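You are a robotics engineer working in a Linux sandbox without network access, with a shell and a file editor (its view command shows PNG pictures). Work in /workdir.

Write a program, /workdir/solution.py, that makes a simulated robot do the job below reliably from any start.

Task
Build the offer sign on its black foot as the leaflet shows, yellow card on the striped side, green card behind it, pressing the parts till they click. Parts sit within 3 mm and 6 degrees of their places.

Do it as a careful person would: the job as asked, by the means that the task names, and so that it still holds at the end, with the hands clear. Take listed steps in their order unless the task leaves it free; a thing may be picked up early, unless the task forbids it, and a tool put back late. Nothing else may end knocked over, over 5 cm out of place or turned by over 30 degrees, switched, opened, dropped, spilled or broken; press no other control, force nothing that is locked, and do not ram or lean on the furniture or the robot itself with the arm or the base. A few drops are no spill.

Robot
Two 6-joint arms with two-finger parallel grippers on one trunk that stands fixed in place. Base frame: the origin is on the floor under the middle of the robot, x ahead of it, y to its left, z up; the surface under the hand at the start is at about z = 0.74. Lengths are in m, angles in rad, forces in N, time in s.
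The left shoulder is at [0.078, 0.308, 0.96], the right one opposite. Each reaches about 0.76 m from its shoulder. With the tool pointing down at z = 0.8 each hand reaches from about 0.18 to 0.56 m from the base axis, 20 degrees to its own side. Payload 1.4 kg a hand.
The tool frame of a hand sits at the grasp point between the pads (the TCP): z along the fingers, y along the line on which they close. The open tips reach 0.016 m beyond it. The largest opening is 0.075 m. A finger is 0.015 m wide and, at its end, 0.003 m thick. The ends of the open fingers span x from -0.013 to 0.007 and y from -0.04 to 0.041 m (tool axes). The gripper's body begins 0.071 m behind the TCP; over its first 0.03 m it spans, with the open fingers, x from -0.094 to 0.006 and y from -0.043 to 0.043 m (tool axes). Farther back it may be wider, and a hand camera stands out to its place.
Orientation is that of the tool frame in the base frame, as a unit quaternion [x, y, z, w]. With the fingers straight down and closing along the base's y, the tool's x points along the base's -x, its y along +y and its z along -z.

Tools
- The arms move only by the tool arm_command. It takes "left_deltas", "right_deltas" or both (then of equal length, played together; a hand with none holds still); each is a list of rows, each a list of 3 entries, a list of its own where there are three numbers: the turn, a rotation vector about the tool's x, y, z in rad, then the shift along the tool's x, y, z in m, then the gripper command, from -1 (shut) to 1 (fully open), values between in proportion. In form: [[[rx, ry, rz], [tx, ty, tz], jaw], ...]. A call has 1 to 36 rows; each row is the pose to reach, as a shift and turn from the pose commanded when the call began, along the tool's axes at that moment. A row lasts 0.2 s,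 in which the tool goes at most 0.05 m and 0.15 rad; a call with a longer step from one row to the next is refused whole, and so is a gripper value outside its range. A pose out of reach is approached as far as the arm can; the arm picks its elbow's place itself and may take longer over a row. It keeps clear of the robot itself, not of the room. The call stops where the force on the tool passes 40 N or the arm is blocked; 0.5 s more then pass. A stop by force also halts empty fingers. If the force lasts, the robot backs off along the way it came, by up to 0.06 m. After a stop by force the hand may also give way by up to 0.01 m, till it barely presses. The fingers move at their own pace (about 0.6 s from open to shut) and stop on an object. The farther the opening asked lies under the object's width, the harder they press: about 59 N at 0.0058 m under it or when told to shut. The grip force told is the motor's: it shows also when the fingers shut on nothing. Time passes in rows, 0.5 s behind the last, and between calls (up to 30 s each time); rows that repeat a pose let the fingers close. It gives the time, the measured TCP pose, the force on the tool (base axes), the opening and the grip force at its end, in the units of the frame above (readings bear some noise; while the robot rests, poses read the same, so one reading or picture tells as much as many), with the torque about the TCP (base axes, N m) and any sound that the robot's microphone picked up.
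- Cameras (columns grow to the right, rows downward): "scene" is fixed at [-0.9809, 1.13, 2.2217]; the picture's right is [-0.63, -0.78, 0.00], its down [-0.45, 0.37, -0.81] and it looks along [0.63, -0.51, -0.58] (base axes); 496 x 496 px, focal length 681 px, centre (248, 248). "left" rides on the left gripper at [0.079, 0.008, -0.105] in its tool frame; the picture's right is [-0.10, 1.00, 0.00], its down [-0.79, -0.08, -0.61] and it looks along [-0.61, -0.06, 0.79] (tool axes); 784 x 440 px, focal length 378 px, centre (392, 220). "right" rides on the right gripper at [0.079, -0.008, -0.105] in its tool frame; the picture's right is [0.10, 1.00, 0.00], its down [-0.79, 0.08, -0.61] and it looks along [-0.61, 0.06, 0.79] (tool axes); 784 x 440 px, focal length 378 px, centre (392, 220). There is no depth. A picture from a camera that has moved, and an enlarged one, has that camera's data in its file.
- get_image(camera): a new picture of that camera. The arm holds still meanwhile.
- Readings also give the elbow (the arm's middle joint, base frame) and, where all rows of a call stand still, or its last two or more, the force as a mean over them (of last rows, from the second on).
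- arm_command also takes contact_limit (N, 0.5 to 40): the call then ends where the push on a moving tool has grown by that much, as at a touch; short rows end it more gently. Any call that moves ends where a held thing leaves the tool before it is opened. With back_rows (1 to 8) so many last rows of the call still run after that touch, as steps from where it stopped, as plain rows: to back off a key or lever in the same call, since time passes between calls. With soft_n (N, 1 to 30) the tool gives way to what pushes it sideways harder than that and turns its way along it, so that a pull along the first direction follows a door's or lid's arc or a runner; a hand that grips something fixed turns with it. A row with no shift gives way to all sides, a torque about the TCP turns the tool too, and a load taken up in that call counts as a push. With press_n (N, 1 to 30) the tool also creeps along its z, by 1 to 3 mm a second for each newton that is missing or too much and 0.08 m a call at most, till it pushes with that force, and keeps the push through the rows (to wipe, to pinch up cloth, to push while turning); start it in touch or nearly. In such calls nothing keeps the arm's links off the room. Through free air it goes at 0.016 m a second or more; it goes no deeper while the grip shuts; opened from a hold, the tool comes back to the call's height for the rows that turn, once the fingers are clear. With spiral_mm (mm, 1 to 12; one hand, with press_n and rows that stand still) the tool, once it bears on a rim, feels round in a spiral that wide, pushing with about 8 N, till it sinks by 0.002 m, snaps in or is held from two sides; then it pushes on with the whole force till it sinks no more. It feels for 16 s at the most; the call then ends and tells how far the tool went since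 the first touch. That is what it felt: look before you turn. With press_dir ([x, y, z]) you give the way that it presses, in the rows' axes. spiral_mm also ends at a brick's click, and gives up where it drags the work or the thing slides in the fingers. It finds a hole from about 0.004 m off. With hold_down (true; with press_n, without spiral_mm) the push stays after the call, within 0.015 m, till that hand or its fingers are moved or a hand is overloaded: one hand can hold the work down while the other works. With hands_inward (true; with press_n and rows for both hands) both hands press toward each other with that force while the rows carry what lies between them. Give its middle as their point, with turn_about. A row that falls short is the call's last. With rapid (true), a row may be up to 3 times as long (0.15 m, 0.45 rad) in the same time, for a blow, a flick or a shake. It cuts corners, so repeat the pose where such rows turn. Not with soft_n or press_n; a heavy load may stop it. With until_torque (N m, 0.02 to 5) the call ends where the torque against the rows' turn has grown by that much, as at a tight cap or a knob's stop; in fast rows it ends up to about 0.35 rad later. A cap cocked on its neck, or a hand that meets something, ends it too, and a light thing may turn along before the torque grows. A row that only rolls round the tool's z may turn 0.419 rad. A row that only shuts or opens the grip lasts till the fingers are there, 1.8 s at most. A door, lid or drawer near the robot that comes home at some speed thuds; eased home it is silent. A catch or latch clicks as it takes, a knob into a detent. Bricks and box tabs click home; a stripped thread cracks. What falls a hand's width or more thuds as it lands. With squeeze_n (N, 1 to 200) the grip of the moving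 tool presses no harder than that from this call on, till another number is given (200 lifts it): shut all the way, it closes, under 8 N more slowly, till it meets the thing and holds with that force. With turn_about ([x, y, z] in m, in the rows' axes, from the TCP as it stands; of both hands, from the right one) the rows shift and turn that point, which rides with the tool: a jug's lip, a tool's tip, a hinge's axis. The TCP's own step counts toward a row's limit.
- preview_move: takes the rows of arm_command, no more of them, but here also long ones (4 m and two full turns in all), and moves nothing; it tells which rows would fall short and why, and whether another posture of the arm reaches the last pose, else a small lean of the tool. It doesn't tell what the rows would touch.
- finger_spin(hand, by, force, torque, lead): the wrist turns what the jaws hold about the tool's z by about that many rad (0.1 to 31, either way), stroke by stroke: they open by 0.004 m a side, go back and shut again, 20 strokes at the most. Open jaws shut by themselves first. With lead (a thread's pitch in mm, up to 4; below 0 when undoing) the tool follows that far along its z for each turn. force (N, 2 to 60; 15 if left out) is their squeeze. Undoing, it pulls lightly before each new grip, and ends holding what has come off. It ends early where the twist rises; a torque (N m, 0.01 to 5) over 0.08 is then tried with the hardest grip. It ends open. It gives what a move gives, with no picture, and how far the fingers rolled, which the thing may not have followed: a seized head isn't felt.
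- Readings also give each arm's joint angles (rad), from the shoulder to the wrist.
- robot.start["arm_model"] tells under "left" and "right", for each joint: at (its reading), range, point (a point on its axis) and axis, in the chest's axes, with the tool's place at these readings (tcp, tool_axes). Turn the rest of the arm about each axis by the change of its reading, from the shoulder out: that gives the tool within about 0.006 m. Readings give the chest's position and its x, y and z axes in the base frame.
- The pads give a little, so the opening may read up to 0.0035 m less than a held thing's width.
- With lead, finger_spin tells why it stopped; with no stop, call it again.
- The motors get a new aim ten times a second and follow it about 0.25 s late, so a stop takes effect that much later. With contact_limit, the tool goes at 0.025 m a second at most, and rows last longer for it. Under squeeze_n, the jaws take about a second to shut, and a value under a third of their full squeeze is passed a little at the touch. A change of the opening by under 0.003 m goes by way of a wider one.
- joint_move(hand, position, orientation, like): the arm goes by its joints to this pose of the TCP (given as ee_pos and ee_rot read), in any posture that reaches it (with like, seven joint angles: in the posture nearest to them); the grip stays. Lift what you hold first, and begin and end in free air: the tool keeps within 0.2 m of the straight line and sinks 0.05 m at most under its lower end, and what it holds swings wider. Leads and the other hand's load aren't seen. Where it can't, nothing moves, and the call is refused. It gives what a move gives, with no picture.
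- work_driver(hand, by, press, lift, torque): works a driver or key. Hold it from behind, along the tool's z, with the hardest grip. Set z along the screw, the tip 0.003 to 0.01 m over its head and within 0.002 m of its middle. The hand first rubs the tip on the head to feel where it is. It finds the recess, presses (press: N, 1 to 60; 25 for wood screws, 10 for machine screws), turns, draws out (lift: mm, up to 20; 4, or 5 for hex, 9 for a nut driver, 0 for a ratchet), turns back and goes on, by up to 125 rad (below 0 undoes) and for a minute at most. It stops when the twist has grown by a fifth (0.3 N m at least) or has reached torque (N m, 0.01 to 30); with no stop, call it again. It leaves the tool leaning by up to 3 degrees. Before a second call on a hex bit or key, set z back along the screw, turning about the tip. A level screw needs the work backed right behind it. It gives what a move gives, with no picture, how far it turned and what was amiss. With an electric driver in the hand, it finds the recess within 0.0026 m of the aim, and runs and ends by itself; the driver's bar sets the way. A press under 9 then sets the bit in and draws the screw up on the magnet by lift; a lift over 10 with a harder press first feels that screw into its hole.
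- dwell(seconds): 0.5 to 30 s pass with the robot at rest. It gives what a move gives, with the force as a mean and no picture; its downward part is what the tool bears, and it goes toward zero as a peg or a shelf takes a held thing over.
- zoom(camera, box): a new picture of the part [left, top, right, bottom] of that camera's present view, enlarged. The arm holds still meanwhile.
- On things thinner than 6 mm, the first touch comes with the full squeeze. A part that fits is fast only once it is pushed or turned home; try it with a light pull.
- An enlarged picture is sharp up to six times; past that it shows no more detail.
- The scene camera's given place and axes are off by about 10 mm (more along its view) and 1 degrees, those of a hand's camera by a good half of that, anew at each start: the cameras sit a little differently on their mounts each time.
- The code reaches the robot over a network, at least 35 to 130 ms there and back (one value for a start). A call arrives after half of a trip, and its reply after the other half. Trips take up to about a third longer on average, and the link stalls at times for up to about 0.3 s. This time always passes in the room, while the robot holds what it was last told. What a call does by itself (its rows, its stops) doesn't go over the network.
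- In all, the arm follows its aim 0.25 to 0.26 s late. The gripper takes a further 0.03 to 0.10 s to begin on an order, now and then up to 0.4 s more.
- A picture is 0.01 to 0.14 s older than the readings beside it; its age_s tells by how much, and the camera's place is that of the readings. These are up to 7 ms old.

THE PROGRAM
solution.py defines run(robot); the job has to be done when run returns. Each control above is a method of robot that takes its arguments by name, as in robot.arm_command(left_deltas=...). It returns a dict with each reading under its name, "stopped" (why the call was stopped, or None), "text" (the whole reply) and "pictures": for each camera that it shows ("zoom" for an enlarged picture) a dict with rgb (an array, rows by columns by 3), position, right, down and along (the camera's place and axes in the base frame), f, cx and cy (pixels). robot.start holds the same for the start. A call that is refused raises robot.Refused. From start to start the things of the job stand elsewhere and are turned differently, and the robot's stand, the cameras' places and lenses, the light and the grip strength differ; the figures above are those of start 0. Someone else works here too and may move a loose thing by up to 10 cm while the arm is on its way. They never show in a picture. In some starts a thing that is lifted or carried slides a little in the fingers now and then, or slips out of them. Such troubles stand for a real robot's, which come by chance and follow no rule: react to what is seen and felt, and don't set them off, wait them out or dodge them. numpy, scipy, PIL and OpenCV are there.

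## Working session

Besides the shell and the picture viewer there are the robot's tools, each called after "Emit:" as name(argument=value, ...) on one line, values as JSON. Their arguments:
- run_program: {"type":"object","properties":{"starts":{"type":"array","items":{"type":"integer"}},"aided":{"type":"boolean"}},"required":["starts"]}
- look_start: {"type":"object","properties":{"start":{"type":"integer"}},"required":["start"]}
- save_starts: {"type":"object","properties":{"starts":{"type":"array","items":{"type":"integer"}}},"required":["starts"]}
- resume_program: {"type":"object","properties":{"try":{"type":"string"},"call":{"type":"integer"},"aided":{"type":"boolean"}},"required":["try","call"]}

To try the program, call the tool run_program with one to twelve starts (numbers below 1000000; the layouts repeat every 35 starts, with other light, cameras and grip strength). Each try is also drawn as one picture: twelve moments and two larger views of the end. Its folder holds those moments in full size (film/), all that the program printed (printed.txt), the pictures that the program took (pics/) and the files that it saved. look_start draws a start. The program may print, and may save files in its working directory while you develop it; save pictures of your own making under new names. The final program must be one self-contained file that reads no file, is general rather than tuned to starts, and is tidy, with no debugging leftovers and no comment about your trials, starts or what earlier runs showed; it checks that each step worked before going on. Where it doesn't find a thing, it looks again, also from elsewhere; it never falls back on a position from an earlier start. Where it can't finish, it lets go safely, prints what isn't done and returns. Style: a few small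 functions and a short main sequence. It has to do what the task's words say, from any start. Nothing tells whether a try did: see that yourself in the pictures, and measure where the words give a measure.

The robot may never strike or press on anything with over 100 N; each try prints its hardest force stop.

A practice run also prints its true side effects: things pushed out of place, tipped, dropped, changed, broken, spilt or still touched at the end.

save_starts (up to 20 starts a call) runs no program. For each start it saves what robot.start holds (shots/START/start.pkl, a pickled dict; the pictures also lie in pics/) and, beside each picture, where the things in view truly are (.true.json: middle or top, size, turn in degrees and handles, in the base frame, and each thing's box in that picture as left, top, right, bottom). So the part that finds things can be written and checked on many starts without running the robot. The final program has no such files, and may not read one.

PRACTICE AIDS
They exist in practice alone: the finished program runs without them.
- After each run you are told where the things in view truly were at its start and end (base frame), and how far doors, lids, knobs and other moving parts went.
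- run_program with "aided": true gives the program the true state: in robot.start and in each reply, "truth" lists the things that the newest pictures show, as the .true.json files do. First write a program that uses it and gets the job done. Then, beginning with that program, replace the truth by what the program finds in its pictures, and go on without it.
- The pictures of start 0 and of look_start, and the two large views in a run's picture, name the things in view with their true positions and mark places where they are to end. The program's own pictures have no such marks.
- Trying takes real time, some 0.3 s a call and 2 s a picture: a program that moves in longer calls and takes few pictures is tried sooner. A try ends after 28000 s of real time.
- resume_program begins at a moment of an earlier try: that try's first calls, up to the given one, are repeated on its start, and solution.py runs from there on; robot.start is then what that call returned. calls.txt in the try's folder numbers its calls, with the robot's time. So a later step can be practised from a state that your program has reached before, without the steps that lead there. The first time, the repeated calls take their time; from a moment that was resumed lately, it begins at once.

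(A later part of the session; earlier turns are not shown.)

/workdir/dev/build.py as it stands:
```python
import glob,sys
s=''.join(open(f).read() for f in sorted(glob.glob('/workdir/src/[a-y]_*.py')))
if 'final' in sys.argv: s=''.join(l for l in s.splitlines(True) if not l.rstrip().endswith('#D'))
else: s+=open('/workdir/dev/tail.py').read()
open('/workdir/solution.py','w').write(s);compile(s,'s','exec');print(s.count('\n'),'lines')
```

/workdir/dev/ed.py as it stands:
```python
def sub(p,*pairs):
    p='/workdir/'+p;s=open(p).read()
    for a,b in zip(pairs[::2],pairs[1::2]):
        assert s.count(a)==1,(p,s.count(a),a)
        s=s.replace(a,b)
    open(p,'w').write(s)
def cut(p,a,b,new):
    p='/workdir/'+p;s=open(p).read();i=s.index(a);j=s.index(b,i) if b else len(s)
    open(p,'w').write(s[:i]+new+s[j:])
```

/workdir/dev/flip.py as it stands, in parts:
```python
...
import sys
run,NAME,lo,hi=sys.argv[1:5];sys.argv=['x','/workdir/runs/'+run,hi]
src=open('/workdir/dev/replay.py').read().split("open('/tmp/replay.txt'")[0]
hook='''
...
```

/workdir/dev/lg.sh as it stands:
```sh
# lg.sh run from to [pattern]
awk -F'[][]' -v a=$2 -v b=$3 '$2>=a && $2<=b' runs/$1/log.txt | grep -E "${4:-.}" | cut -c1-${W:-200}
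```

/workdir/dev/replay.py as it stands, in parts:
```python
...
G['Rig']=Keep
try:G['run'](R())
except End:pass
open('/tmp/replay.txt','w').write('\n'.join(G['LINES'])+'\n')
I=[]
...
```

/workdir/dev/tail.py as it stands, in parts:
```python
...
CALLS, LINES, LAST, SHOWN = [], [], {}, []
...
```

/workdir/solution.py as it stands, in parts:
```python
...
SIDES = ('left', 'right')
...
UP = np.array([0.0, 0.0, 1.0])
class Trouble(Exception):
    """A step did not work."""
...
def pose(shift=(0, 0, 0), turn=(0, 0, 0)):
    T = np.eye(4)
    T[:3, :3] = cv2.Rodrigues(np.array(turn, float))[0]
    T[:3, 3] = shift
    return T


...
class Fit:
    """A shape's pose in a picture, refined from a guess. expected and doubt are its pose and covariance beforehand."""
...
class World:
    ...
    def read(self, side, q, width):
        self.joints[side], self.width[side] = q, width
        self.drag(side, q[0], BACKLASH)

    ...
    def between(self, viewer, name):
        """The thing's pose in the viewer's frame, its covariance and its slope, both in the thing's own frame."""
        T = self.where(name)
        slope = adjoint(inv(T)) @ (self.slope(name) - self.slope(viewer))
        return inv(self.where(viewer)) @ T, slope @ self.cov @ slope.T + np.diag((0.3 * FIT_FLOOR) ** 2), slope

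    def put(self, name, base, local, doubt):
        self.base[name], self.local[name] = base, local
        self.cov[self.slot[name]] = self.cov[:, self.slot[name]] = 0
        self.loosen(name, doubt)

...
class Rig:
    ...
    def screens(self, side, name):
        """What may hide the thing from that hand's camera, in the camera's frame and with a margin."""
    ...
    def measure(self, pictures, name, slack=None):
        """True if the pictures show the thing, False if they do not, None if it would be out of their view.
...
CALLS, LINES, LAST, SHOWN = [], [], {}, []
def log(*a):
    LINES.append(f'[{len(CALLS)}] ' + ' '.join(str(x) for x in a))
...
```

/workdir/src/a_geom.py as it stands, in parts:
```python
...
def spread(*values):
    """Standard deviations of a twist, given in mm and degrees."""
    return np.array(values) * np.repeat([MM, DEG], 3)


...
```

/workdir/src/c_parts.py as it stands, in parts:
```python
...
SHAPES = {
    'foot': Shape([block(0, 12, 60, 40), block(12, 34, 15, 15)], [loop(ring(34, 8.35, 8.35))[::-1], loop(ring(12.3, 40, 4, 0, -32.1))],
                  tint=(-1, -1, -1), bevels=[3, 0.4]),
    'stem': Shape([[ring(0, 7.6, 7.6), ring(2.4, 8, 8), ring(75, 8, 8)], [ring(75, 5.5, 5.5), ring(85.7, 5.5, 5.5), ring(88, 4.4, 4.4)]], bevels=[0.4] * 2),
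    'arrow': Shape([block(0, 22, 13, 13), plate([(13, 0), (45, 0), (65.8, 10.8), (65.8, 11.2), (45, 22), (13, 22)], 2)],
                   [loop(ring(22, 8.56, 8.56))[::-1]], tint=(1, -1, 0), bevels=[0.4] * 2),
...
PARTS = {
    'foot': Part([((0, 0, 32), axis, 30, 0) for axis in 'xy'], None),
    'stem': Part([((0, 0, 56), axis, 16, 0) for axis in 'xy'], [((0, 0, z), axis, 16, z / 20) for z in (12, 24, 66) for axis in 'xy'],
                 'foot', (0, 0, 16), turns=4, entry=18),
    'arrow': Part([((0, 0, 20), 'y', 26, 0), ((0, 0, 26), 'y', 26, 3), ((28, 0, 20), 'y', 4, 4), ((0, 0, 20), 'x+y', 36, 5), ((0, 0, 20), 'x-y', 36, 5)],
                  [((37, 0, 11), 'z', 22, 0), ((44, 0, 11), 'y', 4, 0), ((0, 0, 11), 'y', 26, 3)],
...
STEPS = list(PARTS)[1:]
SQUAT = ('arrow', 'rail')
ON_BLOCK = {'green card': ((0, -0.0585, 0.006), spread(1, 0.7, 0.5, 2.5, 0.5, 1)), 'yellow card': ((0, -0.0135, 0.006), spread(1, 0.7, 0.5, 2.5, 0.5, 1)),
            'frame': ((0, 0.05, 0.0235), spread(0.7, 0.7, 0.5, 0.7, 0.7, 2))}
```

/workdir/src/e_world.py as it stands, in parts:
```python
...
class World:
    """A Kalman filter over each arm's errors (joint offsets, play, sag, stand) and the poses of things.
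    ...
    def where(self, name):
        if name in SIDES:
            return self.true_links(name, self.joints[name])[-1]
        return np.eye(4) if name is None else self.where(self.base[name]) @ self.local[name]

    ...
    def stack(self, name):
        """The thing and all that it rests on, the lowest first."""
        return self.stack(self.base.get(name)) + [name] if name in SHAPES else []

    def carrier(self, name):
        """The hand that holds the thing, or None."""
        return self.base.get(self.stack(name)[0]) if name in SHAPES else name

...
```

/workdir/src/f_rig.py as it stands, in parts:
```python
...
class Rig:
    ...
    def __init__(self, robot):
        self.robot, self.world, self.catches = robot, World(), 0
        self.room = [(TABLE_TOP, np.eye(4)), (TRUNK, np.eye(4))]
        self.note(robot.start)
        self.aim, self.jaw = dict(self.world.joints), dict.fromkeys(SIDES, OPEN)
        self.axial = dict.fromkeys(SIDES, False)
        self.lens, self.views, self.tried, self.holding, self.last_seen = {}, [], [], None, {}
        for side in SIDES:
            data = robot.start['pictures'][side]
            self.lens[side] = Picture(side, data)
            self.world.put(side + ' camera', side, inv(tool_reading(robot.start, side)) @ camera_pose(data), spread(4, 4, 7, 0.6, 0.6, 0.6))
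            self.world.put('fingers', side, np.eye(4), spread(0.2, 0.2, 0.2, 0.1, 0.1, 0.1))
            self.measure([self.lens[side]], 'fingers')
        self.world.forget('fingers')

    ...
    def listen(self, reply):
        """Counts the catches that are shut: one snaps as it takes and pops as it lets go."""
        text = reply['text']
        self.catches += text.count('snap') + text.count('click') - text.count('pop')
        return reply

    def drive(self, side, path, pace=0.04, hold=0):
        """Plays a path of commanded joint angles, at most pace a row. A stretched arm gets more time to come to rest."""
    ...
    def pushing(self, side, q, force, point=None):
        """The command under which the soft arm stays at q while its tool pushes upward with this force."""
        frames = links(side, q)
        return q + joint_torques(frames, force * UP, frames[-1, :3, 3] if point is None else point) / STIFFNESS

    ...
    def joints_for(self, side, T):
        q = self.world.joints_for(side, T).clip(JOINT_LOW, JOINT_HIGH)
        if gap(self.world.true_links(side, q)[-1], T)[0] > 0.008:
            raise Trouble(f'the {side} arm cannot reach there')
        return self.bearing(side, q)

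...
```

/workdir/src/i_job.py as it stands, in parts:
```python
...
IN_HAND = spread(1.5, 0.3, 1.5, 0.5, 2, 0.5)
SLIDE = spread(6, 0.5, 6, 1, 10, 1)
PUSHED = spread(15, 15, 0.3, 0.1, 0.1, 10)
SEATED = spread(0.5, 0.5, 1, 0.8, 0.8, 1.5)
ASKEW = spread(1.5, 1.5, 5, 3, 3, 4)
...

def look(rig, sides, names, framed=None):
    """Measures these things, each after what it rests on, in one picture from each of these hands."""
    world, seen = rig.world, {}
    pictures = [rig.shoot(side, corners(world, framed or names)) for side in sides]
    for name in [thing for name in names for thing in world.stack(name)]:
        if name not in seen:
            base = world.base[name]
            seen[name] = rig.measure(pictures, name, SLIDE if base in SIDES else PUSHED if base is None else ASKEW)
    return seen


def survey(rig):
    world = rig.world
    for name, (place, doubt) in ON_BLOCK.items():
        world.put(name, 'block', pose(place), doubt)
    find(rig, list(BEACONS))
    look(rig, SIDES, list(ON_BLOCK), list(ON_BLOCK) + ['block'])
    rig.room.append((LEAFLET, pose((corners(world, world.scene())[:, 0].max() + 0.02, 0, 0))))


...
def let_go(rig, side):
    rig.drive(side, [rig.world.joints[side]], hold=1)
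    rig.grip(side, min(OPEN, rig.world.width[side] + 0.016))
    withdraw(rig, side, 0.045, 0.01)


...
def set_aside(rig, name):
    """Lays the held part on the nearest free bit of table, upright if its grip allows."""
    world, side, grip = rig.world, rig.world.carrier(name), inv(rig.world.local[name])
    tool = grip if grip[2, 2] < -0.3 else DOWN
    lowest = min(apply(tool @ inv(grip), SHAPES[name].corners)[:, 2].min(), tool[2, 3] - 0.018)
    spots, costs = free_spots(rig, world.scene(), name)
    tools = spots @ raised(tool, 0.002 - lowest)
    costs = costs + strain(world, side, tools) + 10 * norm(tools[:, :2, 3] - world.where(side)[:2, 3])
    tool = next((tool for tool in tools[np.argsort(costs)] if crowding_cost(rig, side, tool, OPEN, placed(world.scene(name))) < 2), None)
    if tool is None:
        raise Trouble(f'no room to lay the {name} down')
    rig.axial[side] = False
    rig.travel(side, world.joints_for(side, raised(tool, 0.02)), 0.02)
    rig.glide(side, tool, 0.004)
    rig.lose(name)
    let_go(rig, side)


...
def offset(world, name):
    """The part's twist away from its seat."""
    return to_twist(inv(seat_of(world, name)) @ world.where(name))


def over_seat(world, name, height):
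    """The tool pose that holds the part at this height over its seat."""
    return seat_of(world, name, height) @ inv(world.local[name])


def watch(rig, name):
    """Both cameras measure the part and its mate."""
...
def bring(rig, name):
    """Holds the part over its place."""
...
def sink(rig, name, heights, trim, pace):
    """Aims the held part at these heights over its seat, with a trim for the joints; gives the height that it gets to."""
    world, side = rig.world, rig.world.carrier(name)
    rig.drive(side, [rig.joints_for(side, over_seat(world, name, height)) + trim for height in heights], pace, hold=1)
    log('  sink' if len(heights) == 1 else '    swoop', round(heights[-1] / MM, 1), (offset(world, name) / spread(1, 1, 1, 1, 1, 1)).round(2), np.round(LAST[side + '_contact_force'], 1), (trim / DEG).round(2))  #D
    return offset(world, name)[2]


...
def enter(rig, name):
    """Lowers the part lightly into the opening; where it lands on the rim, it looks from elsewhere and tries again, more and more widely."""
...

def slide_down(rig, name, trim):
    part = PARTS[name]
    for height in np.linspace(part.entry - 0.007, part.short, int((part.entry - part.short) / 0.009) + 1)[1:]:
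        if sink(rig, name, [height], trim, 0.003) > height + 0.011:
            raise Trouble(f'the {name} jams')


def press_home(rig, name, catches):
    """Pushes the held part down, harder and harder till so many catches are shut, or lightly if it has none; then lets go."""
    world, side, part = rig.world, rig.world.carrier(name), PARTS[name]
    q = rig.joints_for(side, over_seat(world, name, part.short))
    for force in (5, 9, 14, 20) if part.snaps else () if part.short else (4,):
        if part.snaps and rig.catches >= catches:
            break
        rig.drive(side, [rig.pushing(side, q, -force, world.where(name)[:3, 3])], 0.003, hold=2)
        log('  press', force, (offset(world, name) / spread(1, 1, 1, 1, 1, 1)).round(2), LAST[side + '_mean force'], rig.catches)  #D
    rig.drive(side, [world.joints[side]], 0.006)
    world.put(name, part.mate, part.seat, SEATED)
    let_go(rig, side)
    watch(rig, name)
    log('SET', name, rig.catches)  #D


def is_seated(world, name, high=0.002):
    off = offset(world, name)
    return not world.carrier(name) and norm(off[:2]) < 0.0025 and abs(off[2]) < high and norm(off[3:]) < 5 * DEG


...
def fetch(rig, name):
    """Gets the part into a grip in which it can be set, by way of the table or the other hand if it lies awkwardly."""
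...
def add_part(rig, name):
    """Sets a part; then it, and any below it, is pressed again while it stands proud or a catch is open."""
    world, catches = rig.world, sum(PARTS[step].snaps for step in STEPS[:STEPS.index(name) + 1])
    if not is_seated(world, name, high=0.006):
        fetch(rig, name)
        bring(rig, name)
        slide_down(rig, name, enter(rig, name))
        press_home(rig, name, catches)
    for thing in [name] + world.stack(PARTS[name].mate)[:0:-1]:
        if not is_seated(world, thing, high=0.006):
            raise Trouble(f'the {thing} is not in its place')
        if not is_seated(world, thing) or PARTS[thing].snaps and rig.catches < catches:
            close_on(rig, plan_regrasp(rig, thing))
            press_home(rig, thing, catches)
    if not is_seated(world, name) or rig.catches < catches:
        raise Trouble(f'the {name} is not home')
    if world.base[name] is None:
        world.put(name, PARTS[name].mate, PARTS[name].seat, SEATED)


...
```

```bash
cd /workdir && PYTHONPATH=dev:$PYTHONPATH python3 - <<'EOF'
from ed import *
sub('src/i_job.py','grip[2, 2] < -0.3 else','grip[2, 2] < -0.75 else',
'''            seen[name] = rig.measure(pictures, name, SLIDE if base in SIDES else PUSHED if base is None else ASKEW)
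    return seen
''','''            seen[name] = rig.measure(pictures, name, SLIDE if base in SIDES else PUSHED if base is None else ASKEW)
            if base in SIDES and name in REVERSIBLE and name in rig.last_seen:
                check_way_up(rig, pictures, name)
    return seen
''',
'''def look(rig, sides''','''def check_way_up(rig, pictures, name):
    """A part that has fallen may have been taken up the wrong way round, which only its peg shows."""
    world, flip, evidence = rig.world, pose(REVERSIBLE[name] * UP, (np.pi, 0, 0)), 0.0
    for picture in pictures:
        T, doubt, _ = world.between(picture.side + ' camera', name)
        for sign, guess in ((-1, T), (1, T @ flip)):
            fit = Fit(picture, SHAPES[name], rig.screens(picture.side, name), guess, doubt, guess, (1.0,))
            evidence += sign * (fit.quality - 0.4) * fit.outline.count
    log('  way up', name, round(evidence, 1))  #D
    if evidence > 8:
        world.put(name, world.base[name], world.local[name] @ flip, IN_HAND)
        raise Trouble(f'the {name} is held upside down')


def look(rig, sides''')
sub('src/c_parts.py',"SQUAT = ('arrow', 'rail')\n","SQUAT = ('arrow', 'rail')\nREVERSIBLE = {'stem': 0.088, 'rail': 0.0115}\n")
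EOF
python3 dev/build.py; cat > dev/flip2.py <<'EOF'
"""flip2.py run to: the current check_way_up on an old run's looks"""
import sys,re
run,hi=sys.argv[1:3];sys.argv=['x','/workdir/runs/'+run,hi]
src=open('/workdir/dev/replay.py').read().split("open('/tmp/replay.txt'")[0]
new=open('/workdir/solution.py').read();f=new[new.index('def check_way_up'):new.index('def survey')].replace('evidence > 8','print(len(CALLS), name, len(pictures), round(evidence,1))')
hook="exec(f,G);G['REVERSIBLE']={'stem':.088,'rail':.0115}\n"
exec(src.replace("try:G['run']",hook+"try:G['run']"))
EOF
python3 dev/flip2.py 050_start61 360; W=170 sh dev/lg.sh 050_start55 140 330 'STEP|TROUBLE|SET|  sink|  off|gripped' | head -70
```

```text
1959 lines
321 rail 2 24.2
323 rail 1 24.0
326 rail 1 28.6
328 rail 1 17.8
329 rail 1 26.3
332 rail 1 31.0
333 rail 1 24.7
339 rail 2 46.3
345 rail 2 16.0
350 rail 2 22.4
353 rail 2 23.4
[145] gripped frame 0.0171
[153]   off frame [-3.42 -1.47 16.2   0.53  1.11 -1.03] [0.25 0.34 0.27 0.24 0.21 0.36]
[163]   off frame [-1.21 -0.56 12.6   0.28  0.28 -0.17] [0.21 0.3  0.24 0.22 0.18 0.34]
[166]   off frame [-0.07  1.1  15.22  0.13 -0.07  0.01] [0.19 0.29 0.22 0.2  0.17 0.32]
[167]   sink 7.0 [ 0.63  1.34 11.56  0.06 -0.33  0.13] [-0.2 -0.4  2.9] [ 0.11 -0.42 -0.12 -0.5   0.1  -0.  ]
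[171]   off frame [ 0.35  0.01 17.07 -0.09 -0.12 -0.1 ] [0.19 0.3  0.21 0.21 0.17 0.32]
[172]   sink 7.0 [-0.21  0.05  8.02 -0.17 -0.02 -0.06] [ 0.4 -0.1  0.3] [ 0.   -0.22 -0.01 -0.61  0.16 -0.02]
[173]   sink 0.0 [-0.27  0.13  2.2  -0.19 -0.02  0.01] [-0.7  0.7 -0.6] [ 0.   -0.22 -0.01 -0.61  0.16 -0.02]
[180]   off frame [-0.66  0.41  0.61  0.04 -0.06  0.24] [0.16 0.3  0.22 0.22 0.17 0.33]
[180] SET frame 2
[180] STEP green card 4.7 left [0.    0.    0.078] 55
[191] gripped green card 0.0008
[198]   off green card [-3.95 -3.61 89.29 -0.12  0.98 -0.62] [0.28 0.44 0.19 0.27 0.2  0.29]
[207]   off green card [ 0.01 -0.11 77.45 -0.03 -0.07 -0.08] [0.22 0.25 0.15 0.23 0.15 0.23]
[208]   sink 68.0 [ 1.24 -1.29 71.86 -0.01 -0.34 -0.04] [ 0.3 -0.6  1.9] [-0.09 -0.08 -0.23 -0.02  0.02  0.14]
[213]   off green card [ 0.33  0.85 73.77  0.08 -0.06  0.08] [0.2  0.24 0.14 0.22 0.15 0.22]
[214]   sink 68.0 [-0.09 -0.03 69.03 -0.17 -0.15 -0.01] [ 0.1 -2.4  0.5] [ 0.09 -0.07  0.01 -0.08  0.    0.23]
[215]   sink 58.6 [ 1.23 -0.07 66.96 -0.26 -0.78 -0.  ] [-0.1  0.1  1.6] [ 0.09 -0.07  0.01 -0.08  0.    0.23]
[216]   sink 50.2 [ 0.9  -0.27 58.06 -0.14 -0.71 -0.19] [-0.6  0.8  2.3] [ 0.09 -0.07  0.01 -0.08  0.    0.23]
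[217]   sink 41.9 [ 0.84 -0.25 51.21 -0.11 -0.75 -0.29] [-0.5  0.4  2.3] [ 0.09 -0.07  0.01 -0.08  0.    0.23]
[218]   sink 33.5 [ 0.79 -0.36 44.08 -0.16 -0.87 -0.38] [-0.3  0.4  0.9] [ 0.09 -0.07  0.01 -0.08  0.    0.23]
[219]   sink 25.1 [ 0.86  0.28 36.59 -0.1  -0.86 -0.15] [-0.8  0.1  0.7] [ 0.09 -0.07  0.01 -0.08  0.    0.23]
[219] TROUBLE green card the green card jams
[235]   off green card [-2.42 -4.51 85.73 -0.07  0.61 -0.81] [0.29 0.47 0.2  0.29 0.21 0.3 ]
[244]   off green card [ 0.71 -0.66 78.48 -0.01 -0.12 -0.12] [0.23 0.27 0.16 0.24 0.15 0.24]
[247]   off green card [-0.73 -0.11 75.63  0.    0.05 -0.11] [0.2  0.25 0.15 0.22 0.13 0.22]
[248]   sink 68.0 [-0.06 -0.03 70.33  0.02 -0.23 -0.14] [-0.2  0.1  0.1] [ 0.06 -0.15 -0.09 -0.02 -0.01  0.23]
[249]   sink 58.6 [ 0.72 -0.4  67.32 -0.11 -0.73 -0.24] [-0.1  0.8  1.2] [ 0.06 -0.15 -0.09 -0.02 -0.01  0.23]
[250]   sink 50.2 [ 0.71 -0.06 61.53 -0.08 -0.99 -0.29] [-0.7  1.2  1.5] [ 0.06 -0.15 -0.09 -0.02 -0.01  0.23]
[250] TROUBLE green card the green card jams
[266]   off green card [-4.61 -4.98 87.85 -0.12  1.04 -0.78] [0.29 0.46 0.2  0.28 0.2  0.29]
[273]   off green card [ 0.42 -0.5  77.86  0.   -0.17 -0.15] [0.22 0.26 0.16 0.24 0.15 0.24]
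[274]   sink 68.0 [ 0.28 -0.25 69.14  0.07 -0.15 -0.16] [ 0.7 -1.2  0.8] [-0.09 -0.05 -0.23  0.04  0.01  0.01]
[275]   sink 58.6 [ 0.56 -0.35 64.3   0.14 -0.62 -0.43] [ 1.  -0.4  2.4] [-0.09 -0.05 -0.23  0.04  0.01  0.01]
[276]   sink 50.2 [ 0.65 -0.41 57.8   0.17 -0.61 -0.44] [-0.7 -0.3  1.8] [-0.09 -0.05 -0.23  0.04  0.01  0.01]
[277]   sink 41.9 [ 0.67  0.26 50.2   0.32 -0.67 -0.44] [ 0.2 -0.1  1.3] [-0.09 -0.05 -0.23  0.04  0.01  0.01]
[278]   sink 33.5 [ 0.54  0.02 44.21  0.31 -0.73 -0.61] [0.3 0.7 0.8] [-0.09 -0.05 -0.23  0.04  0.01  0.01]
[279]   sink 25.1 [ 0.86  0.39 36.93  0.3  -0.85 -0.46] [-0.2  0.1  1.4] [-0.09 -0.05 -0.23  0.04  0.01  0.01]
[279] TROUBLE green card the green card jams
[295]   off green card [-3.56 -3.57 90.56  0.06  0.71 -0.6 ] [0.3  0.48 0.2  0.28 0.21 0.29]
[303]   off green card [ 0.11 -1.04 78.74 -0.32 -0.13 -0.05] [0.23 0.39 0.17 0.25 0.16 0.26]
[306]   off green card [ 0.75 -0.22 79.01 -0.02 -0.12 -0.01] [0.2  0.25 0.15 0.22 0.13 0.22]
[307]   sink 68.0 [ 0.67 -0.13 69.77  0.17 -0.16  0.02] [ 1.7 -0.9  0.5] [-0.08  0.14 -0.39  0.12  0.23  0.09]
[308]   sink 58.6 [ 0.92 -0.15 63.57  0.27 -0.44 -0.3 ] [ 0.4 -0.7  1.3] [-0.08  0.14 -0.39  0.12  0.23  0.09]
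[309]   sink 50.2 [ 0.64 -0.59 57.24  0.19 -0.47 -0.44] [-0.7 -0.7  1.7] [-0.08  0.14 -0.39  0.12  0.23  0.09]
[310]   sink 41.9 [ 0.65 -0.47 51.62  0.15 -0.49 -0.33] [-0.5  1.1  2.4] [-0.08  0.14 -0.39  0.12  0.23  0.09]
[311]   sink 33.5 [ 0.72 -0.67 43.91  0.17 -0.64 -0.56] [-0.1  0.4  1.7] [-0.08  0.14 -0.39  0.12  0.23  0.09]
[312]   sink 25.1 [ 0.6  -0.59 36.93  0.09 -0.84 -0.53] [-0.1  0.8  0.6] [-0.08  0.14 -0.39  0.12  0.23  0.09]
[312] TROUBLE green card the green card jams
[328]   off green card [-3.95 -3.11 87.01  0.16  0.99 -0.81] [0.29 0.51 0.21 0.28 0.2  0.28]
```

```bash
cd /workdir && PYTHONPATH=dev:$PYTHONPATH python3 - <<'EOF'
from ed import *
cut('src/i_job.py','def slide_down(','def is_seated(','''def slide_down(rig, name, trim):
    """Lowers the part the rest of the way; the soft arm may trail its command as long as the part keeps going."""
    part = PARTS[name]
    for height in np.linspace(part.entry - 0.007, part.short, int((part.entry - part.short) / 0.009) + 1)[1:]:
        before, after = offset(rig.world, name)[2], sink(rig, name, [height], trim, 0.003)
        if after > height + (0.02 if after < before - 0.003 else 0.011):
            raise Trouble(f'the {name} jams')


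def press_home(rig, name, catches):
    """Pushes the held part down, harder and harder till it snaps, or lightly if it has no catch; then lets go. True if it snapped."""
    world, side, part, heard = rig.world, rig.world.carrier(name), PARTS[name], rig.snaps
    q = rig.joints_for(side, over_seat(world, name, part.short))
    for force in (5, 9, 13) if part.snaps else () if part.short else (4,):
        rig.drive(side, [rig.pushing(side, q, -force, world.where(name)[:3, 3])], 0.003, hold=2)
        log('  press', force, (offset(world, name) / spread(1, 1, 1, 1, 1, 1)).round(2), LAST[side + '_mean force'], rig.catches)  #D
        if rig.snaps > heard or rig.catches >= catches:
            break
    rig.drive(side, [world.joints[side]], 0.006)
    world.put(name, part.mate, part.seat, SEATED)
    let_go(rig, side)
    watch(rig, name)
    log('SET', name, rig.catches)  #D
    return rig.snaps > heard


''')
sub('src/i_job.py','''    if not is_seated(world, name, high=0.006):
        fetch(rig, name)
        bring(rig, name)
        slide_down(rig, name, enter(rig, name))
        press_home(rig, name, catches)
    for thing in [name] + world.stack(PARTS[name].mate)[:0:-1]:
''','''    below, snapped = world.stack(PARTS[name].mate)[:0:-1], False
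    if not is_seated(world, name, high=0.006):
        fetch(rig, name)
        bring(rig, name)
        slide_down(rig, name, enter(rig, name))
        snapped = press_home(rig, name, catches)
    for thing in below + [name] if snapped else [name] + below:
''')
sub('src/f_rig.py','''        self.robot, self.world, self.catches = robot, World(), 0
''','''        self.robot, self.world, self.snaps, self.catches = robot, World(), 0, 0
''','''        """Counts the catches that are shut: one snaps as it takes and pops as it lets go."""
        text = reply['text']
        self.catches += text.count('snap') + text.count('click') - text.count('pop')
''','''        """Counts the snaps, and the catches that are shut: one snaps as it takes and pops as it lets go."""
        snaps, pops = (sum(map(reply['text'].count, sounds)) for sounds in (('snap', 'click'), ('pop',)))
        self.snaps += snaps
        self.catches += snaps - pops
''')
EOF
python3 dev/build.py; grep -hE "TEXT" runs/04[6-9]*/log.txt runs/050*/log.txt | sed 's/.*TEXT//; s/[0-9]\+/N/g' | cut -c1-220 | sort | uniq -c | sort -rn | head -30
```

```text
1964 lines
    121  None ['heard: snap']
     77  None ['stops so far: N']
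      6  stopped in row N (right hand): the arm was blocked; the commanded pose is now the measured one ['stops so far: N', 'stopped in row N (right hand): the arm was blocked; the commanded pose is now the measured one']
      3  None ['heard: snap, pop']
      2  stopped in row N (right hand): the held thing left the tool; the commanded pose is now the measured one ['stopped in row N (right hand): the held thing left the tool; the commanded pose is now the measured one']
      2  None ['heard: thud']
      2  None ['heard: pop']
      1  stopped in row N (right hand): the held thing left the tool; the commanded pose is now the measured one ['heard: thud', 'stopped in row N (right hand): the held thing left the tool; the commanded pose is now the measure
      1  stopped in row N (right hand): the force on the tool changed by as much as was asked; the commanded pose now lies on the row's line, as far along as the tool got ["stopped in row N (right hand): the force on the tool ch
      1  None ["right hand out of reach, approached as far as the arm can: row N (row N: the arm would meet the robot's body; short by N.N m and N.N rad)"]
```

Emit:
run_program(starts=[56,61,55,59,50,21,26,20,64,65,66,67])

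```text
start 56: the program ran to its end; ended at 563 s after 328 calls; force stops 0; side effects: none; picture: runs/051_start56/film.png
truly, at the start (base frame, m): sign foot middle [0.553, 0.034, 0.757], turned -114.0 degrees; pointer arrow middle [0.281, 0.258, 0.751], turned 51.0 degrees; green offer card middle [0.481, 0.226, 0.782], turned -90.0 degrees; yellow offer card middle [0.526, 0.225, 0.782], turned -90.0 degrees; sign stem middle [0.396, 0.013, 0.784], turned -66.0 degrees; card frame middle [0.59, 0.225, 0.817], turned -90.0 degrees; top rail middle [0.41, -0.172, 0.75], turned 26.0 degrees; sale star middle [0.394, 0.098, 0.771], turned 27.0 degrees; number two block middle [0.56, -0.294, 0.756], turned -85.0 degrees
truly, at the end (base frame, m): sign foot middle [0.302, -0.047, 0.757], turned -105.0 degrees; pointer arrow middle [0.295, -0.072, 0.785], turned -106.0 degrees; green offer card middle [0.306, -0.048, 0.892], turned -106.0 degrees; yellow offer card middle [0.298, -0.046, 0.892], turned -106.0 degrees; sign stem middle [0.302, -0.047, 0.8], turned -15.0 degrees; card frame middle [0.302, -0.047, 0.884], turned -106.0 degrees; top rail middle [0.302, -0.047, 0.94], turned 74.0 degrees; sale star middle [0.302, -0.047, 0.973], turned 74.0 degrees; number seven block middle [0.56, -0.42, 0.756], turned -99.0 degrees; number nine block middle [0.56, -0.357, 0.756], turned -94.0 degrees; number two block middle [0.56, -0.294, 0.756], turned -85.0 degrees
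The sign is built.

start 61: the program ran to its end; ended at 571 s after 326 calls; force stops 0; side effects: none; picture: runs/051_start61/film.png
truly, at the start (base frame, m): sign foot middle [0.538, -0.185, 0.757], turned -149.0 degrees; pointer arrow middle [0.368, -0.036, 0.751], turned 81.0 degrees; green offer card middle [0.479, 0.026, 0.782], turned -92.0 degrees; yellow offer card middle [0.524, 0.024, 0.782], turned -92.0 degrees; sign stem middle [0.473, -0.276, 0.784], turned -85.0 degrees; card frame middle [0.588, 0.021, 0.817], turned -92.0 degrees; top rail middle [0.384, -0.256, 0.75], turned 101.0 degrees; sale star middle [0.3, -0.248, 0.771], turned 109.0 degrees; number two block middle [0.56, -0.494, 0.756], turned -85.0 degrees; parts block middle [0.538, 0.023, 0.758], turned -92.0 degrees; number nine block middle [0.56, -0.557, 0.756], turned -94.0 degrees
truly, at the end (base frame, m): sign foot middle [0.537, -0.185, 0.757], turned -149.0 degrees; pointer arrow middle [0.514, -0.199, 0.785], turned -150.0 degrees; green offer card middle [0.539, -0.189, 0.892], turned -150.0 degrees; yellow offer card middle [0.535, -0.182, 0.892], turned -150.0 degrees; sign stem middle [0.537, -0.185, 0.8], turned -60.0 degrees; card frame middle [0.537, -0.185, 0.884], turned -150.0 degrees; top rail middle [0.537, -0.185, 0.94], turned 30.0 degrees; sale star middle [0.537, -0.185, 0.973], turned -150.0 degrees; number two block middle [0.56, -0.494, 0.756], turned -85.0 degrees; number nine block middle [0.56, -0.557, 0.756], turned -94.0 degrees
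The sign is built.

start 55: the program ran to its end; ended at 519 s after 309 calls; force stops 0; side effects: none; picture: runs/051_start55/film.png
truly, at the start (base frame, m): sign foot middle [0.575, -0.003, 0.757], turned -86.0 degrees; pointer arrow middle [0.352, 0.075, 0.751], turned 73.0 degrees; green offer card middle [0.459, 0.153, 0.782], turned -82.0 degrees; yellow offer card middle [0.503, 0.159, 0.782], turned -82.0 degrees; sign stem middle [0.465, -0.103, 0.784], turned -101.0 degrees; card frame middle [0.566, 0.168, 0.817], turned -82.0 degrees; top rail middle [0.377, -0.055, 0.75], turned 104.0 degrees; sale star middle [0.48, -0.024, 0.771], turned -177.0 degrees; parts block middle [0.517, 0.161, 0.758], turned -82.0 degrees; number two block middle [0.61, -0.344, 0.756], turned -85.0 degrees
truly, at the end (base frame, m): sign foot middle [0.359, -0.213, 0.757], turned -45.0 degrees; pointer arrow middle [0.378, -0.233, 0.785], turned -45.0 degrees; green offer card middle [0.362, -0.211, 0.892], turned -44.0 degrees; yellow offer card middle [0.356, -0.216, 0.892], turned -45.0 degrees; sign stem middle [0.359, -0.213, 0.8], turned -45.0 degrees; card frame middle [0.359, -0.213, 0.884], turned -45.0 degrees; top rail middle [0.359, -0.213, 0.94], turned -45.0 degrees; sale star middle [0.359, -0.213, 0.973], turned 135.0 degrees
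The sign is built.

start 59: the program ran to its end; ended at 549 s after 333 calls; force stops 0; side effects: none; picture: runs/051_start59/film.png
truly, at the start (base frame, m): sign foot middle [0.5, -0.088, 0.757], turned -58.0 degrees; pointer arrow middle [0.363, 0.064, 0.751], turned 33.0 degrees; green offer card middle [0.463, 0.078, 0.782], turned -93.0 degrees; yellow offer card middle [0.508, 0.076, 0.782], turned -93.0 degrees; sign stem middle [0.487, -0.193, 0.784], turned -61.0 degrees; card frame middle [0.572, 0.073, 0.817], turned -93.0 degrees; top rail middle [0.326, -0.234, 0.75], turned -83.0 degrees; sale star middle [0.377, -0.116, 0.771], turned -148.0 degrees; number two block middle [0.61, -0.444, 0.756], turned -85.0 degrees; parts block middle [0.522, 0.075, 0.758], turned -93.0 degrees
truly, at the end (base frame, m): sign foot middle [0.499, -0.105, 0.757], turned -15.0 degrees; pointer arrow middle [0.524, -0.112, 0.785], turned -15.0 degrees; green offer card middle [0.5, -0.102, 0.892], turned 165.0 degrees; yellow offer card middle [0.498, -0.11, 0.892], turned -15.0 degrees; sign stem middle [0.499, -0.105, 0.8], turned -15.0 degrees; card frame middle [0.499, -0.105, 0.884], turned -15.0 degrees; top rail middle [0.499, -0.105, 0.94], turned 165.0 degrees; sale star middle [0.499, -0.105, 0.973], turned 165.0 degrees
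The sign is built.

start 50: the program ran to its end; ended at 525 s after 311 calls; force stops 0; side effects: none; picture: runs/051_start50/film.png
truly, at the start (base frame, m): sign foot middle [0.461, 0.058, 0.757], turned 25.0 degrees; pointer arrow middle [0.305, 0.054, 0.751], turned -75.0 degrees; green offer card middle [0.36, 0.224, 0.782], turned -92.0 degrees; yellow offer card middle [0.405, 0.223, 0.782], turned -92.0 degrees; sign stem middle [0.377, -0.042, 0.784], turned -117.0 degrees; card frame middle [0.469, 0.221, 0.817], turned -92.0 degrees; top rail middle [0.343, -0.151, 0.75], turned 120.0 degrees; sale star middle [0.517, -0.087, 0.771], turned -79.0 degrees; parts block middle [0.419, 0.222, 0.758], turned -92.0 degrees; number two block middle [0.56, -0.294, 0.756], turned -85.0 degrees
truly, at the end (base frame, m): sign foot middle [0.411, 0.09, 0.757], turned 0.0 degrees; yellow offer card middle [0.411, 0.085, 0.892], turned 0.0 degrees; card frame middle [0.411, 0.09, 0.884], turned 0.0 degrees; top rail middle [0.411, 0.09, 0.94], turned 180.0 degrees; sale star middle [0.411, 0.09, 0.973], turned 0.0 degrees; parts block middle [0.419, 0.222, 0.758], turned -92.0 degrees; number seven block middle [0.56, -0.42, 0.756], turned -99.0 degrees; number nine block middle [0.56, -0.357, 0.756], turned -94.0 degrees; number two block middle [0.56, -0.294, 0.756], turned -85.0 degrees
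The sign is built.

start 21: the program ran to its end; ended at 569 s after 305 calls; force stops 0; side effects: none; picture: runs/051_start21/film.png
truly, at the start (base frame, m): sign foot middle [0.553, 0.035, 0.757], turned -114.0 degrees; pointer arrow middle [0.281, 0.258, 0.751], turned 52.0 degrees; green offer card middle [0.481, 0.226, 0.782], turned -90.0 degrees; yellow offer card middle [0.526, 0.225, 0.782], turned -90.0 degrees; sign stem middle [0.396, 0.013, 0.784], turned -66.0 degrees; card frame middle [0.59, 0.225, 0.817], turned -90.0 degrees; top rail middle [0.41, -0.172, 0.75], turned 26.0 degrees; sale star middle [0.394, 0.098, 0.771], turned 27.0 degrees; number two block middle [0.56, -0.294, 0.756], turned -85.0 degrees; number nine block middle [0.56, -0.357, 0.756], turned -94.0 degrees; number three block middle [0.632, -0.294, 0.756], turned -91.0 degrees; number seven block middle [0.56, -0.42, 0.756], turned -99.0 degrees; parts block middle [0.54, 0.225, 0.758], turned -90.0 degrees; number six block middle [0.632, -0.357, 0.756], turned -94.0 degrees
truly, at the end (base frame, m): sign foot middle [0.304, -0.047, 0.757], turned -90.0 degrees; pointer arrow middle [0.305, -0.073, 0.785], turned -90.0 degrees; green offer card middle [0.309, -0.047, 0.892], turned -91.0 degrees; yellow offer card middle [0.3, -0.047, 0.892], turned -91.0 degrees; sign stem middle [0.304, -0.047, 0.8], turned -90.0 degrees; card frame middle [0.304, -0.047, 0.884], turned -91.0 degrees; top rail middle [0.304, -0.047, 0.94], turned 89.0 degrees; sale star middle [0.304, -0.047, 0.973], turned 89.0 degrees; number seven block middle [0.56, -0.42, 0.756], turned -99.0 degrees; number nine block middle [0.56, -0.357, 0.756], turned -94.0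 degrees; number two block middle [0.56, -0.294, 0.756], turned -85.0 degrees
The sign is built.

start 26: the program ran to its end; ended at 613 s after 371 calls; force stops 0; side effects: none; picture: runs/051_start26/film.png
truly, at the start (base frame, m): sign foot middle [0.538, -0.185, 0.757], turned -149.0 degrees; pointer arrow middle [0.368, -0.036, 0.751], turned 81.0 degrees; green offer card middle [0.479, 0.026, 0.782], turned -92.0 degrees; yellow offer card middle [0.524, 0.024, 0.782], turned -92.0 degrees; sign stem middle [0.473, -0.276, 0.784], turned -85.0 degrees; card frame middle [0.588, 0.021, 0.817], turned -92.0 degrees; top rail middle [0.384, -0.256, 0.75], turned 101.0 degrees; sale star middle [0.3, -0.248, 0.771], turned 109.0 degrees; number two block middle [0.56, -0.494, 0.756], turned -85.0 degrees; number nine block middle [0.56, -0.557, 0.756], turned -94.0 degrees
truly, at the end (base frame, m): sign foot middle [0.538, -0.185, 0.757], turned -149.0 degrees; pointer arrow middle [0.514, -0.199, 0.785], turned -150.0 degrees; green offer card middle [0.54, -0.189, 0.892], turned -150.0 degrees; yellow offer card middle [0.536, -0.182, 0.892], turned -150.0 degrees; sign stem middle [0.538, -0.185, 0.8], turned -59.0 degrees; card frame middle [0.538, -0.185, 0.884], turned -150.0 degrees; top rail middle [0.538, -0.185, 0.94], turned 30.0 degrees; sale star middle [0.538, -0.185, 0.973], turned -150.0 degrees; number two block middle [0.56, -0.494, 0.756], turned -85.0 degrees; number nine block middle [0.56, -0.557, 0.756], turned -94.0 degrees
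The sign is built.

start 20: the program ran to its end; ended at 525 s after 299 calls; force stops 0; side effects: none; picture: runs/051_start20/film.png
truly, at the start (base frame, m): sign foot middle [0.575, -0.003, 0.757], turned -86.0 degrees; pointer arrow middle [0.352, 0.075, 0.751], turned 73.0 degrees; green offer card middle [0.459, 0.153, 0.782], turned -82.0 degrees; yellow offer card middle [0.503, 0.159, 0.782], turned -82.0 degrees; sign stem middle [0.465, -0.103, 0.784], turned -101.0 degrees; card frame middle [0.566, 0.168, 0.817], turned -82.0 degrees; top rail middle [0.377, -0.055, 0.75], turned 104.0 degrees; sale star middle [0.48, -0.024, 0.771], turned -177.0 degrees; parts block middle [0.517, 0.161, 0.758], turned -82.0 degrees; number two block middle [0.61, -0.344, 0.756], turned -85.0 degrees
truly, at the end (base frame, m): sign foot middle [0.39, -0.234, 0.757], turned -61.0 degrees; pointer arrow middle [0.403, -0.257, 0.785], turned -61.0 degrees; green offer card middle [0.393, -0.231, 0.892], turned -60.0 degrees; yellow offer card middle [0.387, -0.235, 0.892], turned -60.0 degrees; sign stem middle [0.39, -0.234, 0.8], turned -151.0 degrees; card frame middle [0.39, -0.234, 0.884], turned -60.0 degrees; top rail middle [0.39, -0.234, 0.94], turned 119.0 degrees; sale star middle [0.39, -0.234, 0.973], turned 119.0 degrees
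The sign is built.

start 64: the program ran to its end; ended at 546 s after 318 calls; force stops 0; side effects: none; picture: runs/051_start64/film.png
truly, at the start (base frame, m): sign foot middle [0.487, -0.156, 0.757], turned 2.0 degrees; pointer arrow middle [0.276, 0.042, 0.751], turned -112.0 degrees; green offer card middle [0.399, 0.061, 0.782], turned -101.0 degrees; yellow offer card middle [0.443, 0.052, 0.782], turned -101.0 degrees; sign stem middle [0.343, -0.132, 0.784], turned -117.0 degrees; card frame middle [0.505, 0.04, 0.817], turned -101.0 degrees; top rail middle [0.373, -0.282, 0.75], turned 82.0 degrees; sale star middle [0.465, -0.076, 0.771], turned -173.0 degrees; number two block middle [0.51, -0.444, 0.756], turned -85.0 degrees; number nine block middle [0.51, -0.507, 0.756], turned -94.0 degrees; parts block middle [0.456, 0.049, 0.758], turned -101.0 degrees; number three block middle [0.582, -0.444, 0.756], turned -91.0 degrees; number six block middle [0.582, -0.507, 0.756], turned -94.0 degrees; number seven block middle [0.51, -0.57, 0.756], turned -99.0 degrees; offer sign leaflet middle [0.697, -0.081, 0.873], turned -91.0 degrees
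truly, at the end (base frame, m): sign foot middle [0.487, -0.156, 0.757], turned 2.0 degrees; pointer arrow middle [0.513, -0.156, 0.785], turned 2.0 degrees; green offer card middle [0.487, -0.153, 0.892], turned -178.0 degrees; yellow offer card middle [0.486, -0.16, 0.892], turned -178.0 degrees; sign stem middle [0.487, -0.156, 0.8], turned -178.0 degrees; card frame middle [0.487, -0.156, 0.884], turned -178.0 degrees; top rail middle [0.487, -0.156, 0.94], turned 2.0 degrees; sale star middle [0.487, -0.156, 0.973], turned -178.0 degrees; number two block middle [0.51, -0.444, 0.756], turned -85.0 degrees; number nine block middle [0.51, -0.507, 0.756], turned -94.0 degrees; number seven block middle [0.51, -0.57, 0.756], turned -99.0 degrees; number three block middle [0.582, -0.444, 0.756], turned -91.0 degrees; number six block middle [0.582, -0.507, 0.756], turned -94.0 degrees
The sign is built.

start 65: the program ran to its end; ended at 552 s after 316 calls; force stops 0; side effects: none; picture: runs/051_start65/film.png
truly, at the start (base frame, m): sign foot middle [0.384, -0.142, 0.757], turned 69.0 degrees; pointer arrow middle [0.242, 0.053, 0.751], turned -134.0 degrees; green offer card middle [0.385, 0.014, 0.782], turned -85.0 degrees; yellow offer card middle [0.43, 0.018, 0.782], turned -85.0 degrees; sign stem middle [0.388, -0.247, 0.784], turned -97.0 degrees; card frame middle [0.493, 0.023, 0.817], turned -85.0 degrees; top rail middle [0.281, -0.155, 0.75], turned 82.0 degrees; sale star middle [0.402, -0.314, 0.771], turned 10.0 degrees; offer sign leaflet middle [0.641, -0.202, 0.873], turned -90.0 degrees; parts block middle [0.443, 0.019, 0.758], turned -85.0 degrees; number two block middle [0.51, -0.494, 0.756], turned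 -85.0 degrees
truly, at the end (base frame, m): sign foot middle [0.396, -0.149, 0.757], turned 180.0 degrees; pointer arrow middle [0.369, -0.149, 0.785], turned 180.0 degrees; yellow offer card middle [0.396, -0.145, 0.892], turned 179.0 degrees; card frame middle [0.396, -0.149, 0.884], turned 179.0 degrees; top rail middle [0.396, -0.149, 0.94], turned -1.0 degrees; sale star middle [0.396, -0.149, 0.973], turned -1.0 degrees; number two block middle [0.51, -0.494, 0.756], turned -85.0 degrees; number nine block middle [0.51, -0.557, 0.756], turned -94.0 degrees; number seven block middle [0.51, -0.62, 0.756], turned -99.0 degrees; number three block middle [0.582, -0.494, 0.756], turned -91.0 degrees
The sign is built.

start 66: the program ran to its end; ended at 529 s after 312 calls; force stops 0; side effects: none; picture: runs/051_start66/film.png
truly, at the start (base frame, m): sign foot middle [0.437, -0.109, 0.757], turned -91.0 degrees; pointer arrow middle [0.313, 0.024, 0.751], turned -1.0 degrees; green offer card middle [0.414, 0.038, 0.782], turned -72.0 degrees; yellow offer card middle [0.457, 0.052, 0.782], turned -72.0 degrees; sign stem middle [0.332, -0.117, 0.784], turned -75.0 degrees; card frame middle [0.517, 0.072, 0.817], turned -72.0 degrees; top rail middle [0.289, -0.205, 0.75], turned 137.0 degrees; sale star middle [0.32, 0.101, 0.771], turned 133.0 degrees; number two block middle [0.51, -0.444, 0.756], turned -85.0 degrees; parts block middle [0.47, 0.057, 0.758], turned -72.0 degrees; number three block middle [0.582, -0.444, 0.756], turned -91.0 degrees; number nine block middle [0.51, -0.507, 0.756], turned -94.0 degrees; offer sign leaflet middle [0.699, -0.096, 0.873], turned -92.0 degrees; number six block middle [0.582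, -0.507, 0.756], turned -94.0 degrees; number seven block middle [0.51, -0.57, 0.756], turned -99.0 degrees; number eight block middle [0.654, -0.444, 0.756], turned -91.0 degrees
truly, at the end (base frame, m): sign foot middle [0.437, -0.109, 0.757], turned -91.0 degrees; pointer arrow middle [0.436, -0.136, 0.785], turned -91.0 degrees; green offer card middle [0.441, -0.109, 0.892], turned -91.0 degrees; yellow offer card middle [0.433, -0.108, 0.892], turned -91.0 degrees; sign stem middle [0.437, -0.109, 0.8], turned -91.0 degrees; card frame middle [0.437, -0.109, 0.884], turned -91.0 degrees; top rail middle [0.437, -0.109, 0.94], turned 89.0 degrees; sale star middle [0.437, -0.109, 0.973], turned 89.0 degrees; number two block middle [0.51, -0.444, 0.756], turned -85.0 degrees; number nine block middle [0.51, -0.507, 0.756], turned -94.0 degrees; number seven block middle [0.51, -0.57, 0.756], turned -99.0 degrees; number three block middle [0.582, -0.444, 0.756], turned -91.0 degrees; number six block middle [0.582, -0.507, 0.756], turned -94.0 degrees
The sign is built.

start 67: the program ran to its end; ended at 521 s after 299 calls; force stops 0; side effects: none; picture: runs/051_start67/film.png
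truly, at the start (base frame, m): sign foot middle [0.479, -0.196, 0.757], turned 62.0 degrees; pointer arrow middle [0.358, 0.114, 0.751], turned 172.0 degrees; green offer card middle [0.38, -0.03, 0.782], turned -82.0 degrees; yellow offer card middle [0.425, -0.023, 0.782], turned -82.0 degrees; sign stem middle [0.389, -0.148, 0.784], turned -122.0 degrees; card frame middle [0.488, -0.014, 0.817], turned -82.0 degrees; top rail middle [0.295, -0.243, 0.75], turned -169.0 degrees; sale star middle [0.246, -0.14, 0.771], turned 14.0 degrees; number two block middle [0.51, -0.444, 0.756], turned -85.0 degrees; parts block middle [0.438, -0.021, 0.758], turned -82.0 degrees; number nine block middle [0.51, -0.507, 0.756], turned -94.0 degrees; number three block middle [0.582, -0.444, 0.756], turned -91.0 degrees
truly, at the end (base frame, m): sign foot middle [0.478, -0.204, 0.757], turned 136.0 degrees; pointer arrow middle [0.459, -0.185, 0.785], turned 136.0 degrees; green offer card middle [0.475, -0.206, 0.892], turned -44.0 degrees; yellow offer card middle [0.481, -0.201, 0.892], turned -44.0 degrees; sign stem middle [0.478, -0.204, 0.8], turned 136.0 degrees; card frame middle [0.478, -0.204, 0.884], turned 136.0 degrees; top rail middle [0.478, -0.204, 0.94], turned -44.0 degrees; sale star middle [0.478, -0.204, 0.973], turned 136.0 degrees; number two block middle [0.51, -0.444, 0.756], turned -85.0 degrees; number nine block middle [0.51, -0.507, 0.756], turned -94.0 degrees; number seven block middle [0.51, -0.57, 0.756], turned -99.0 degrees; number three block middle [0.582, -0.444, 0.756], turned -91.0 degrees; number six block middle [0.582, -0.507, 0.756], turned -94.0 degrees
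The sign is built.
```

```bash
cd /workdir && grep -E "TROUBLE|pop|thud|way up|False" runs/051*/log.txt | cut -c1-170 | sed 's/runs.051_//; s/.log.txt//' | awk '{print}' | head -70; python3 dev/sum.py 12 | cut -c1-150 | head -40
```

```text
start20:[5]     hue block 0.75 0.64 False
start20:[5]     hue block 0.72 0.69 False
start20:[5]     hue block 0.57 0.83 False
start20:[5]     hue block 0.64 0.69 False
start20:[5]     hue block 0.45 0.87 False
start20:[6]     hue block 0.7 0.63 False
start20:[6]     hue block 0.35 0.8 False
start20:[6]     hue block 0.22 0.75 False
start21:[4]     hue block 0.69 0.67 False
start21:[4]     hue block 0.68 0.73 False
start21:[4]     hue block 0.7 0.64 False
start21:[5]     hue block 0.67 0.65 False
start21:[5]     hue block 0.65 0.66 False
start21:[5]     hue block 0.66 0.63 False
start21:[5]     hue block 0.61 0.72 False
start21:[92]   path right 0.006 10 False
start21:[92]   path right 0.006 10 False
start21:[120]   path right 0.003 11 False
start21:[169]   path right 0.003 8 False
start21:[169]   path right 0.003 8 False
start21:[199]   path right 0.003 5 False
start21:[217]   path right 0.003 7 False
start21:[217]   path right 0.003 7 False
start21:[273]   path right 0.003 2 False
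start21:[286]   path right 0.003 4 False
start26:[4]     hue block 0.74 0.78 False
start26:[4]     hue block 0.71 0.77 False
start26:[4]     hue block 0.59 0.81 False
start26:[4]     hue block 0.71 0.75 False
start26:[4]     hue block 0.56 0.7 False
start26:[5]     hue block 0.66 0.78 False
start26:[5]     hue block 0.65 0.77 False
start26:[5]     hue block 0.63 0.79 False
start26:[5]     hue block 0.63 0.75 False
start26:[5]     hue block 0.33 0.79 False
start50:[5]     hue block 0.58 0.69 False
start50:[5]     hue block 0.38 0.68 False
start50:[5]     hue block 0.61 0.81 False
start50:[5]     hue block 0.61 0.87 False
start50:[6]     hue block 0.72 0.81 False
start50:[6]     hue block 0.71 0.81 False
start50:[6]     hue block 0.68 0.87 False
start50:[6]     hue block 0.49 0.8 False
start50:[230] TROUBLE rail the rail is not where it was
start50:[258]   way up rail -18.1
start50:[262]   way up rail -20.6
start50:[266]   way up rail -18.8
start50:[269]   way up rail -18.8
start50:[279]   path left 0.003 4 False
start50:[290]   path left 0.003 4 False
start55:[5]     hue block 0.7 0.62 False
start55:[5]     hue block 0.69 0.64 False
start55:[5]     hue block 0.46 0.85 False
start55:[5]     hue block 0.57 0.63 False
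start55:[5]     hue block 0.52 0.73 False
start55:[6]     hue block 0.71 0.63 False
start55:[6]     hue block 0.71 0.63 False
start55:[6]     hue block 0.69 0.67 False
start55:[6]     hue block 0.71 0.62 False
start55:[269]   path right 0.003 4 False
start56:[5]     hue block 0.63 0.66 False
start56:[5]     hue block 0.57 0.74 False
start56:[5]     hue block 0.54 0.66 False
start56:[5]     hue block 0.59 0.7 False
start56:[6]     hue block 0.49 0.67 False
start56:[6]     hue block 0.51 0.6 False
start56:[6]     hue block 0.49 0.65 False
start56:[6]     hue block 0.2 0.64 False
start56:[10]     hue block 0.53 0.92 False
start56:[10]     hue block 0.79 0.74 FalseTraceback (most recent call last):
  File "/workdir/dev/sum.py", line 22, in <module>
    elif t.startswith('path') and float(t.split()[-1])>0: out.append(f'tight{t.split()[-1]}@{c}')
                                  ~~~~~^^^^^^^^^^^^^^^
ValueError: could not convert string to float: 'True'
```

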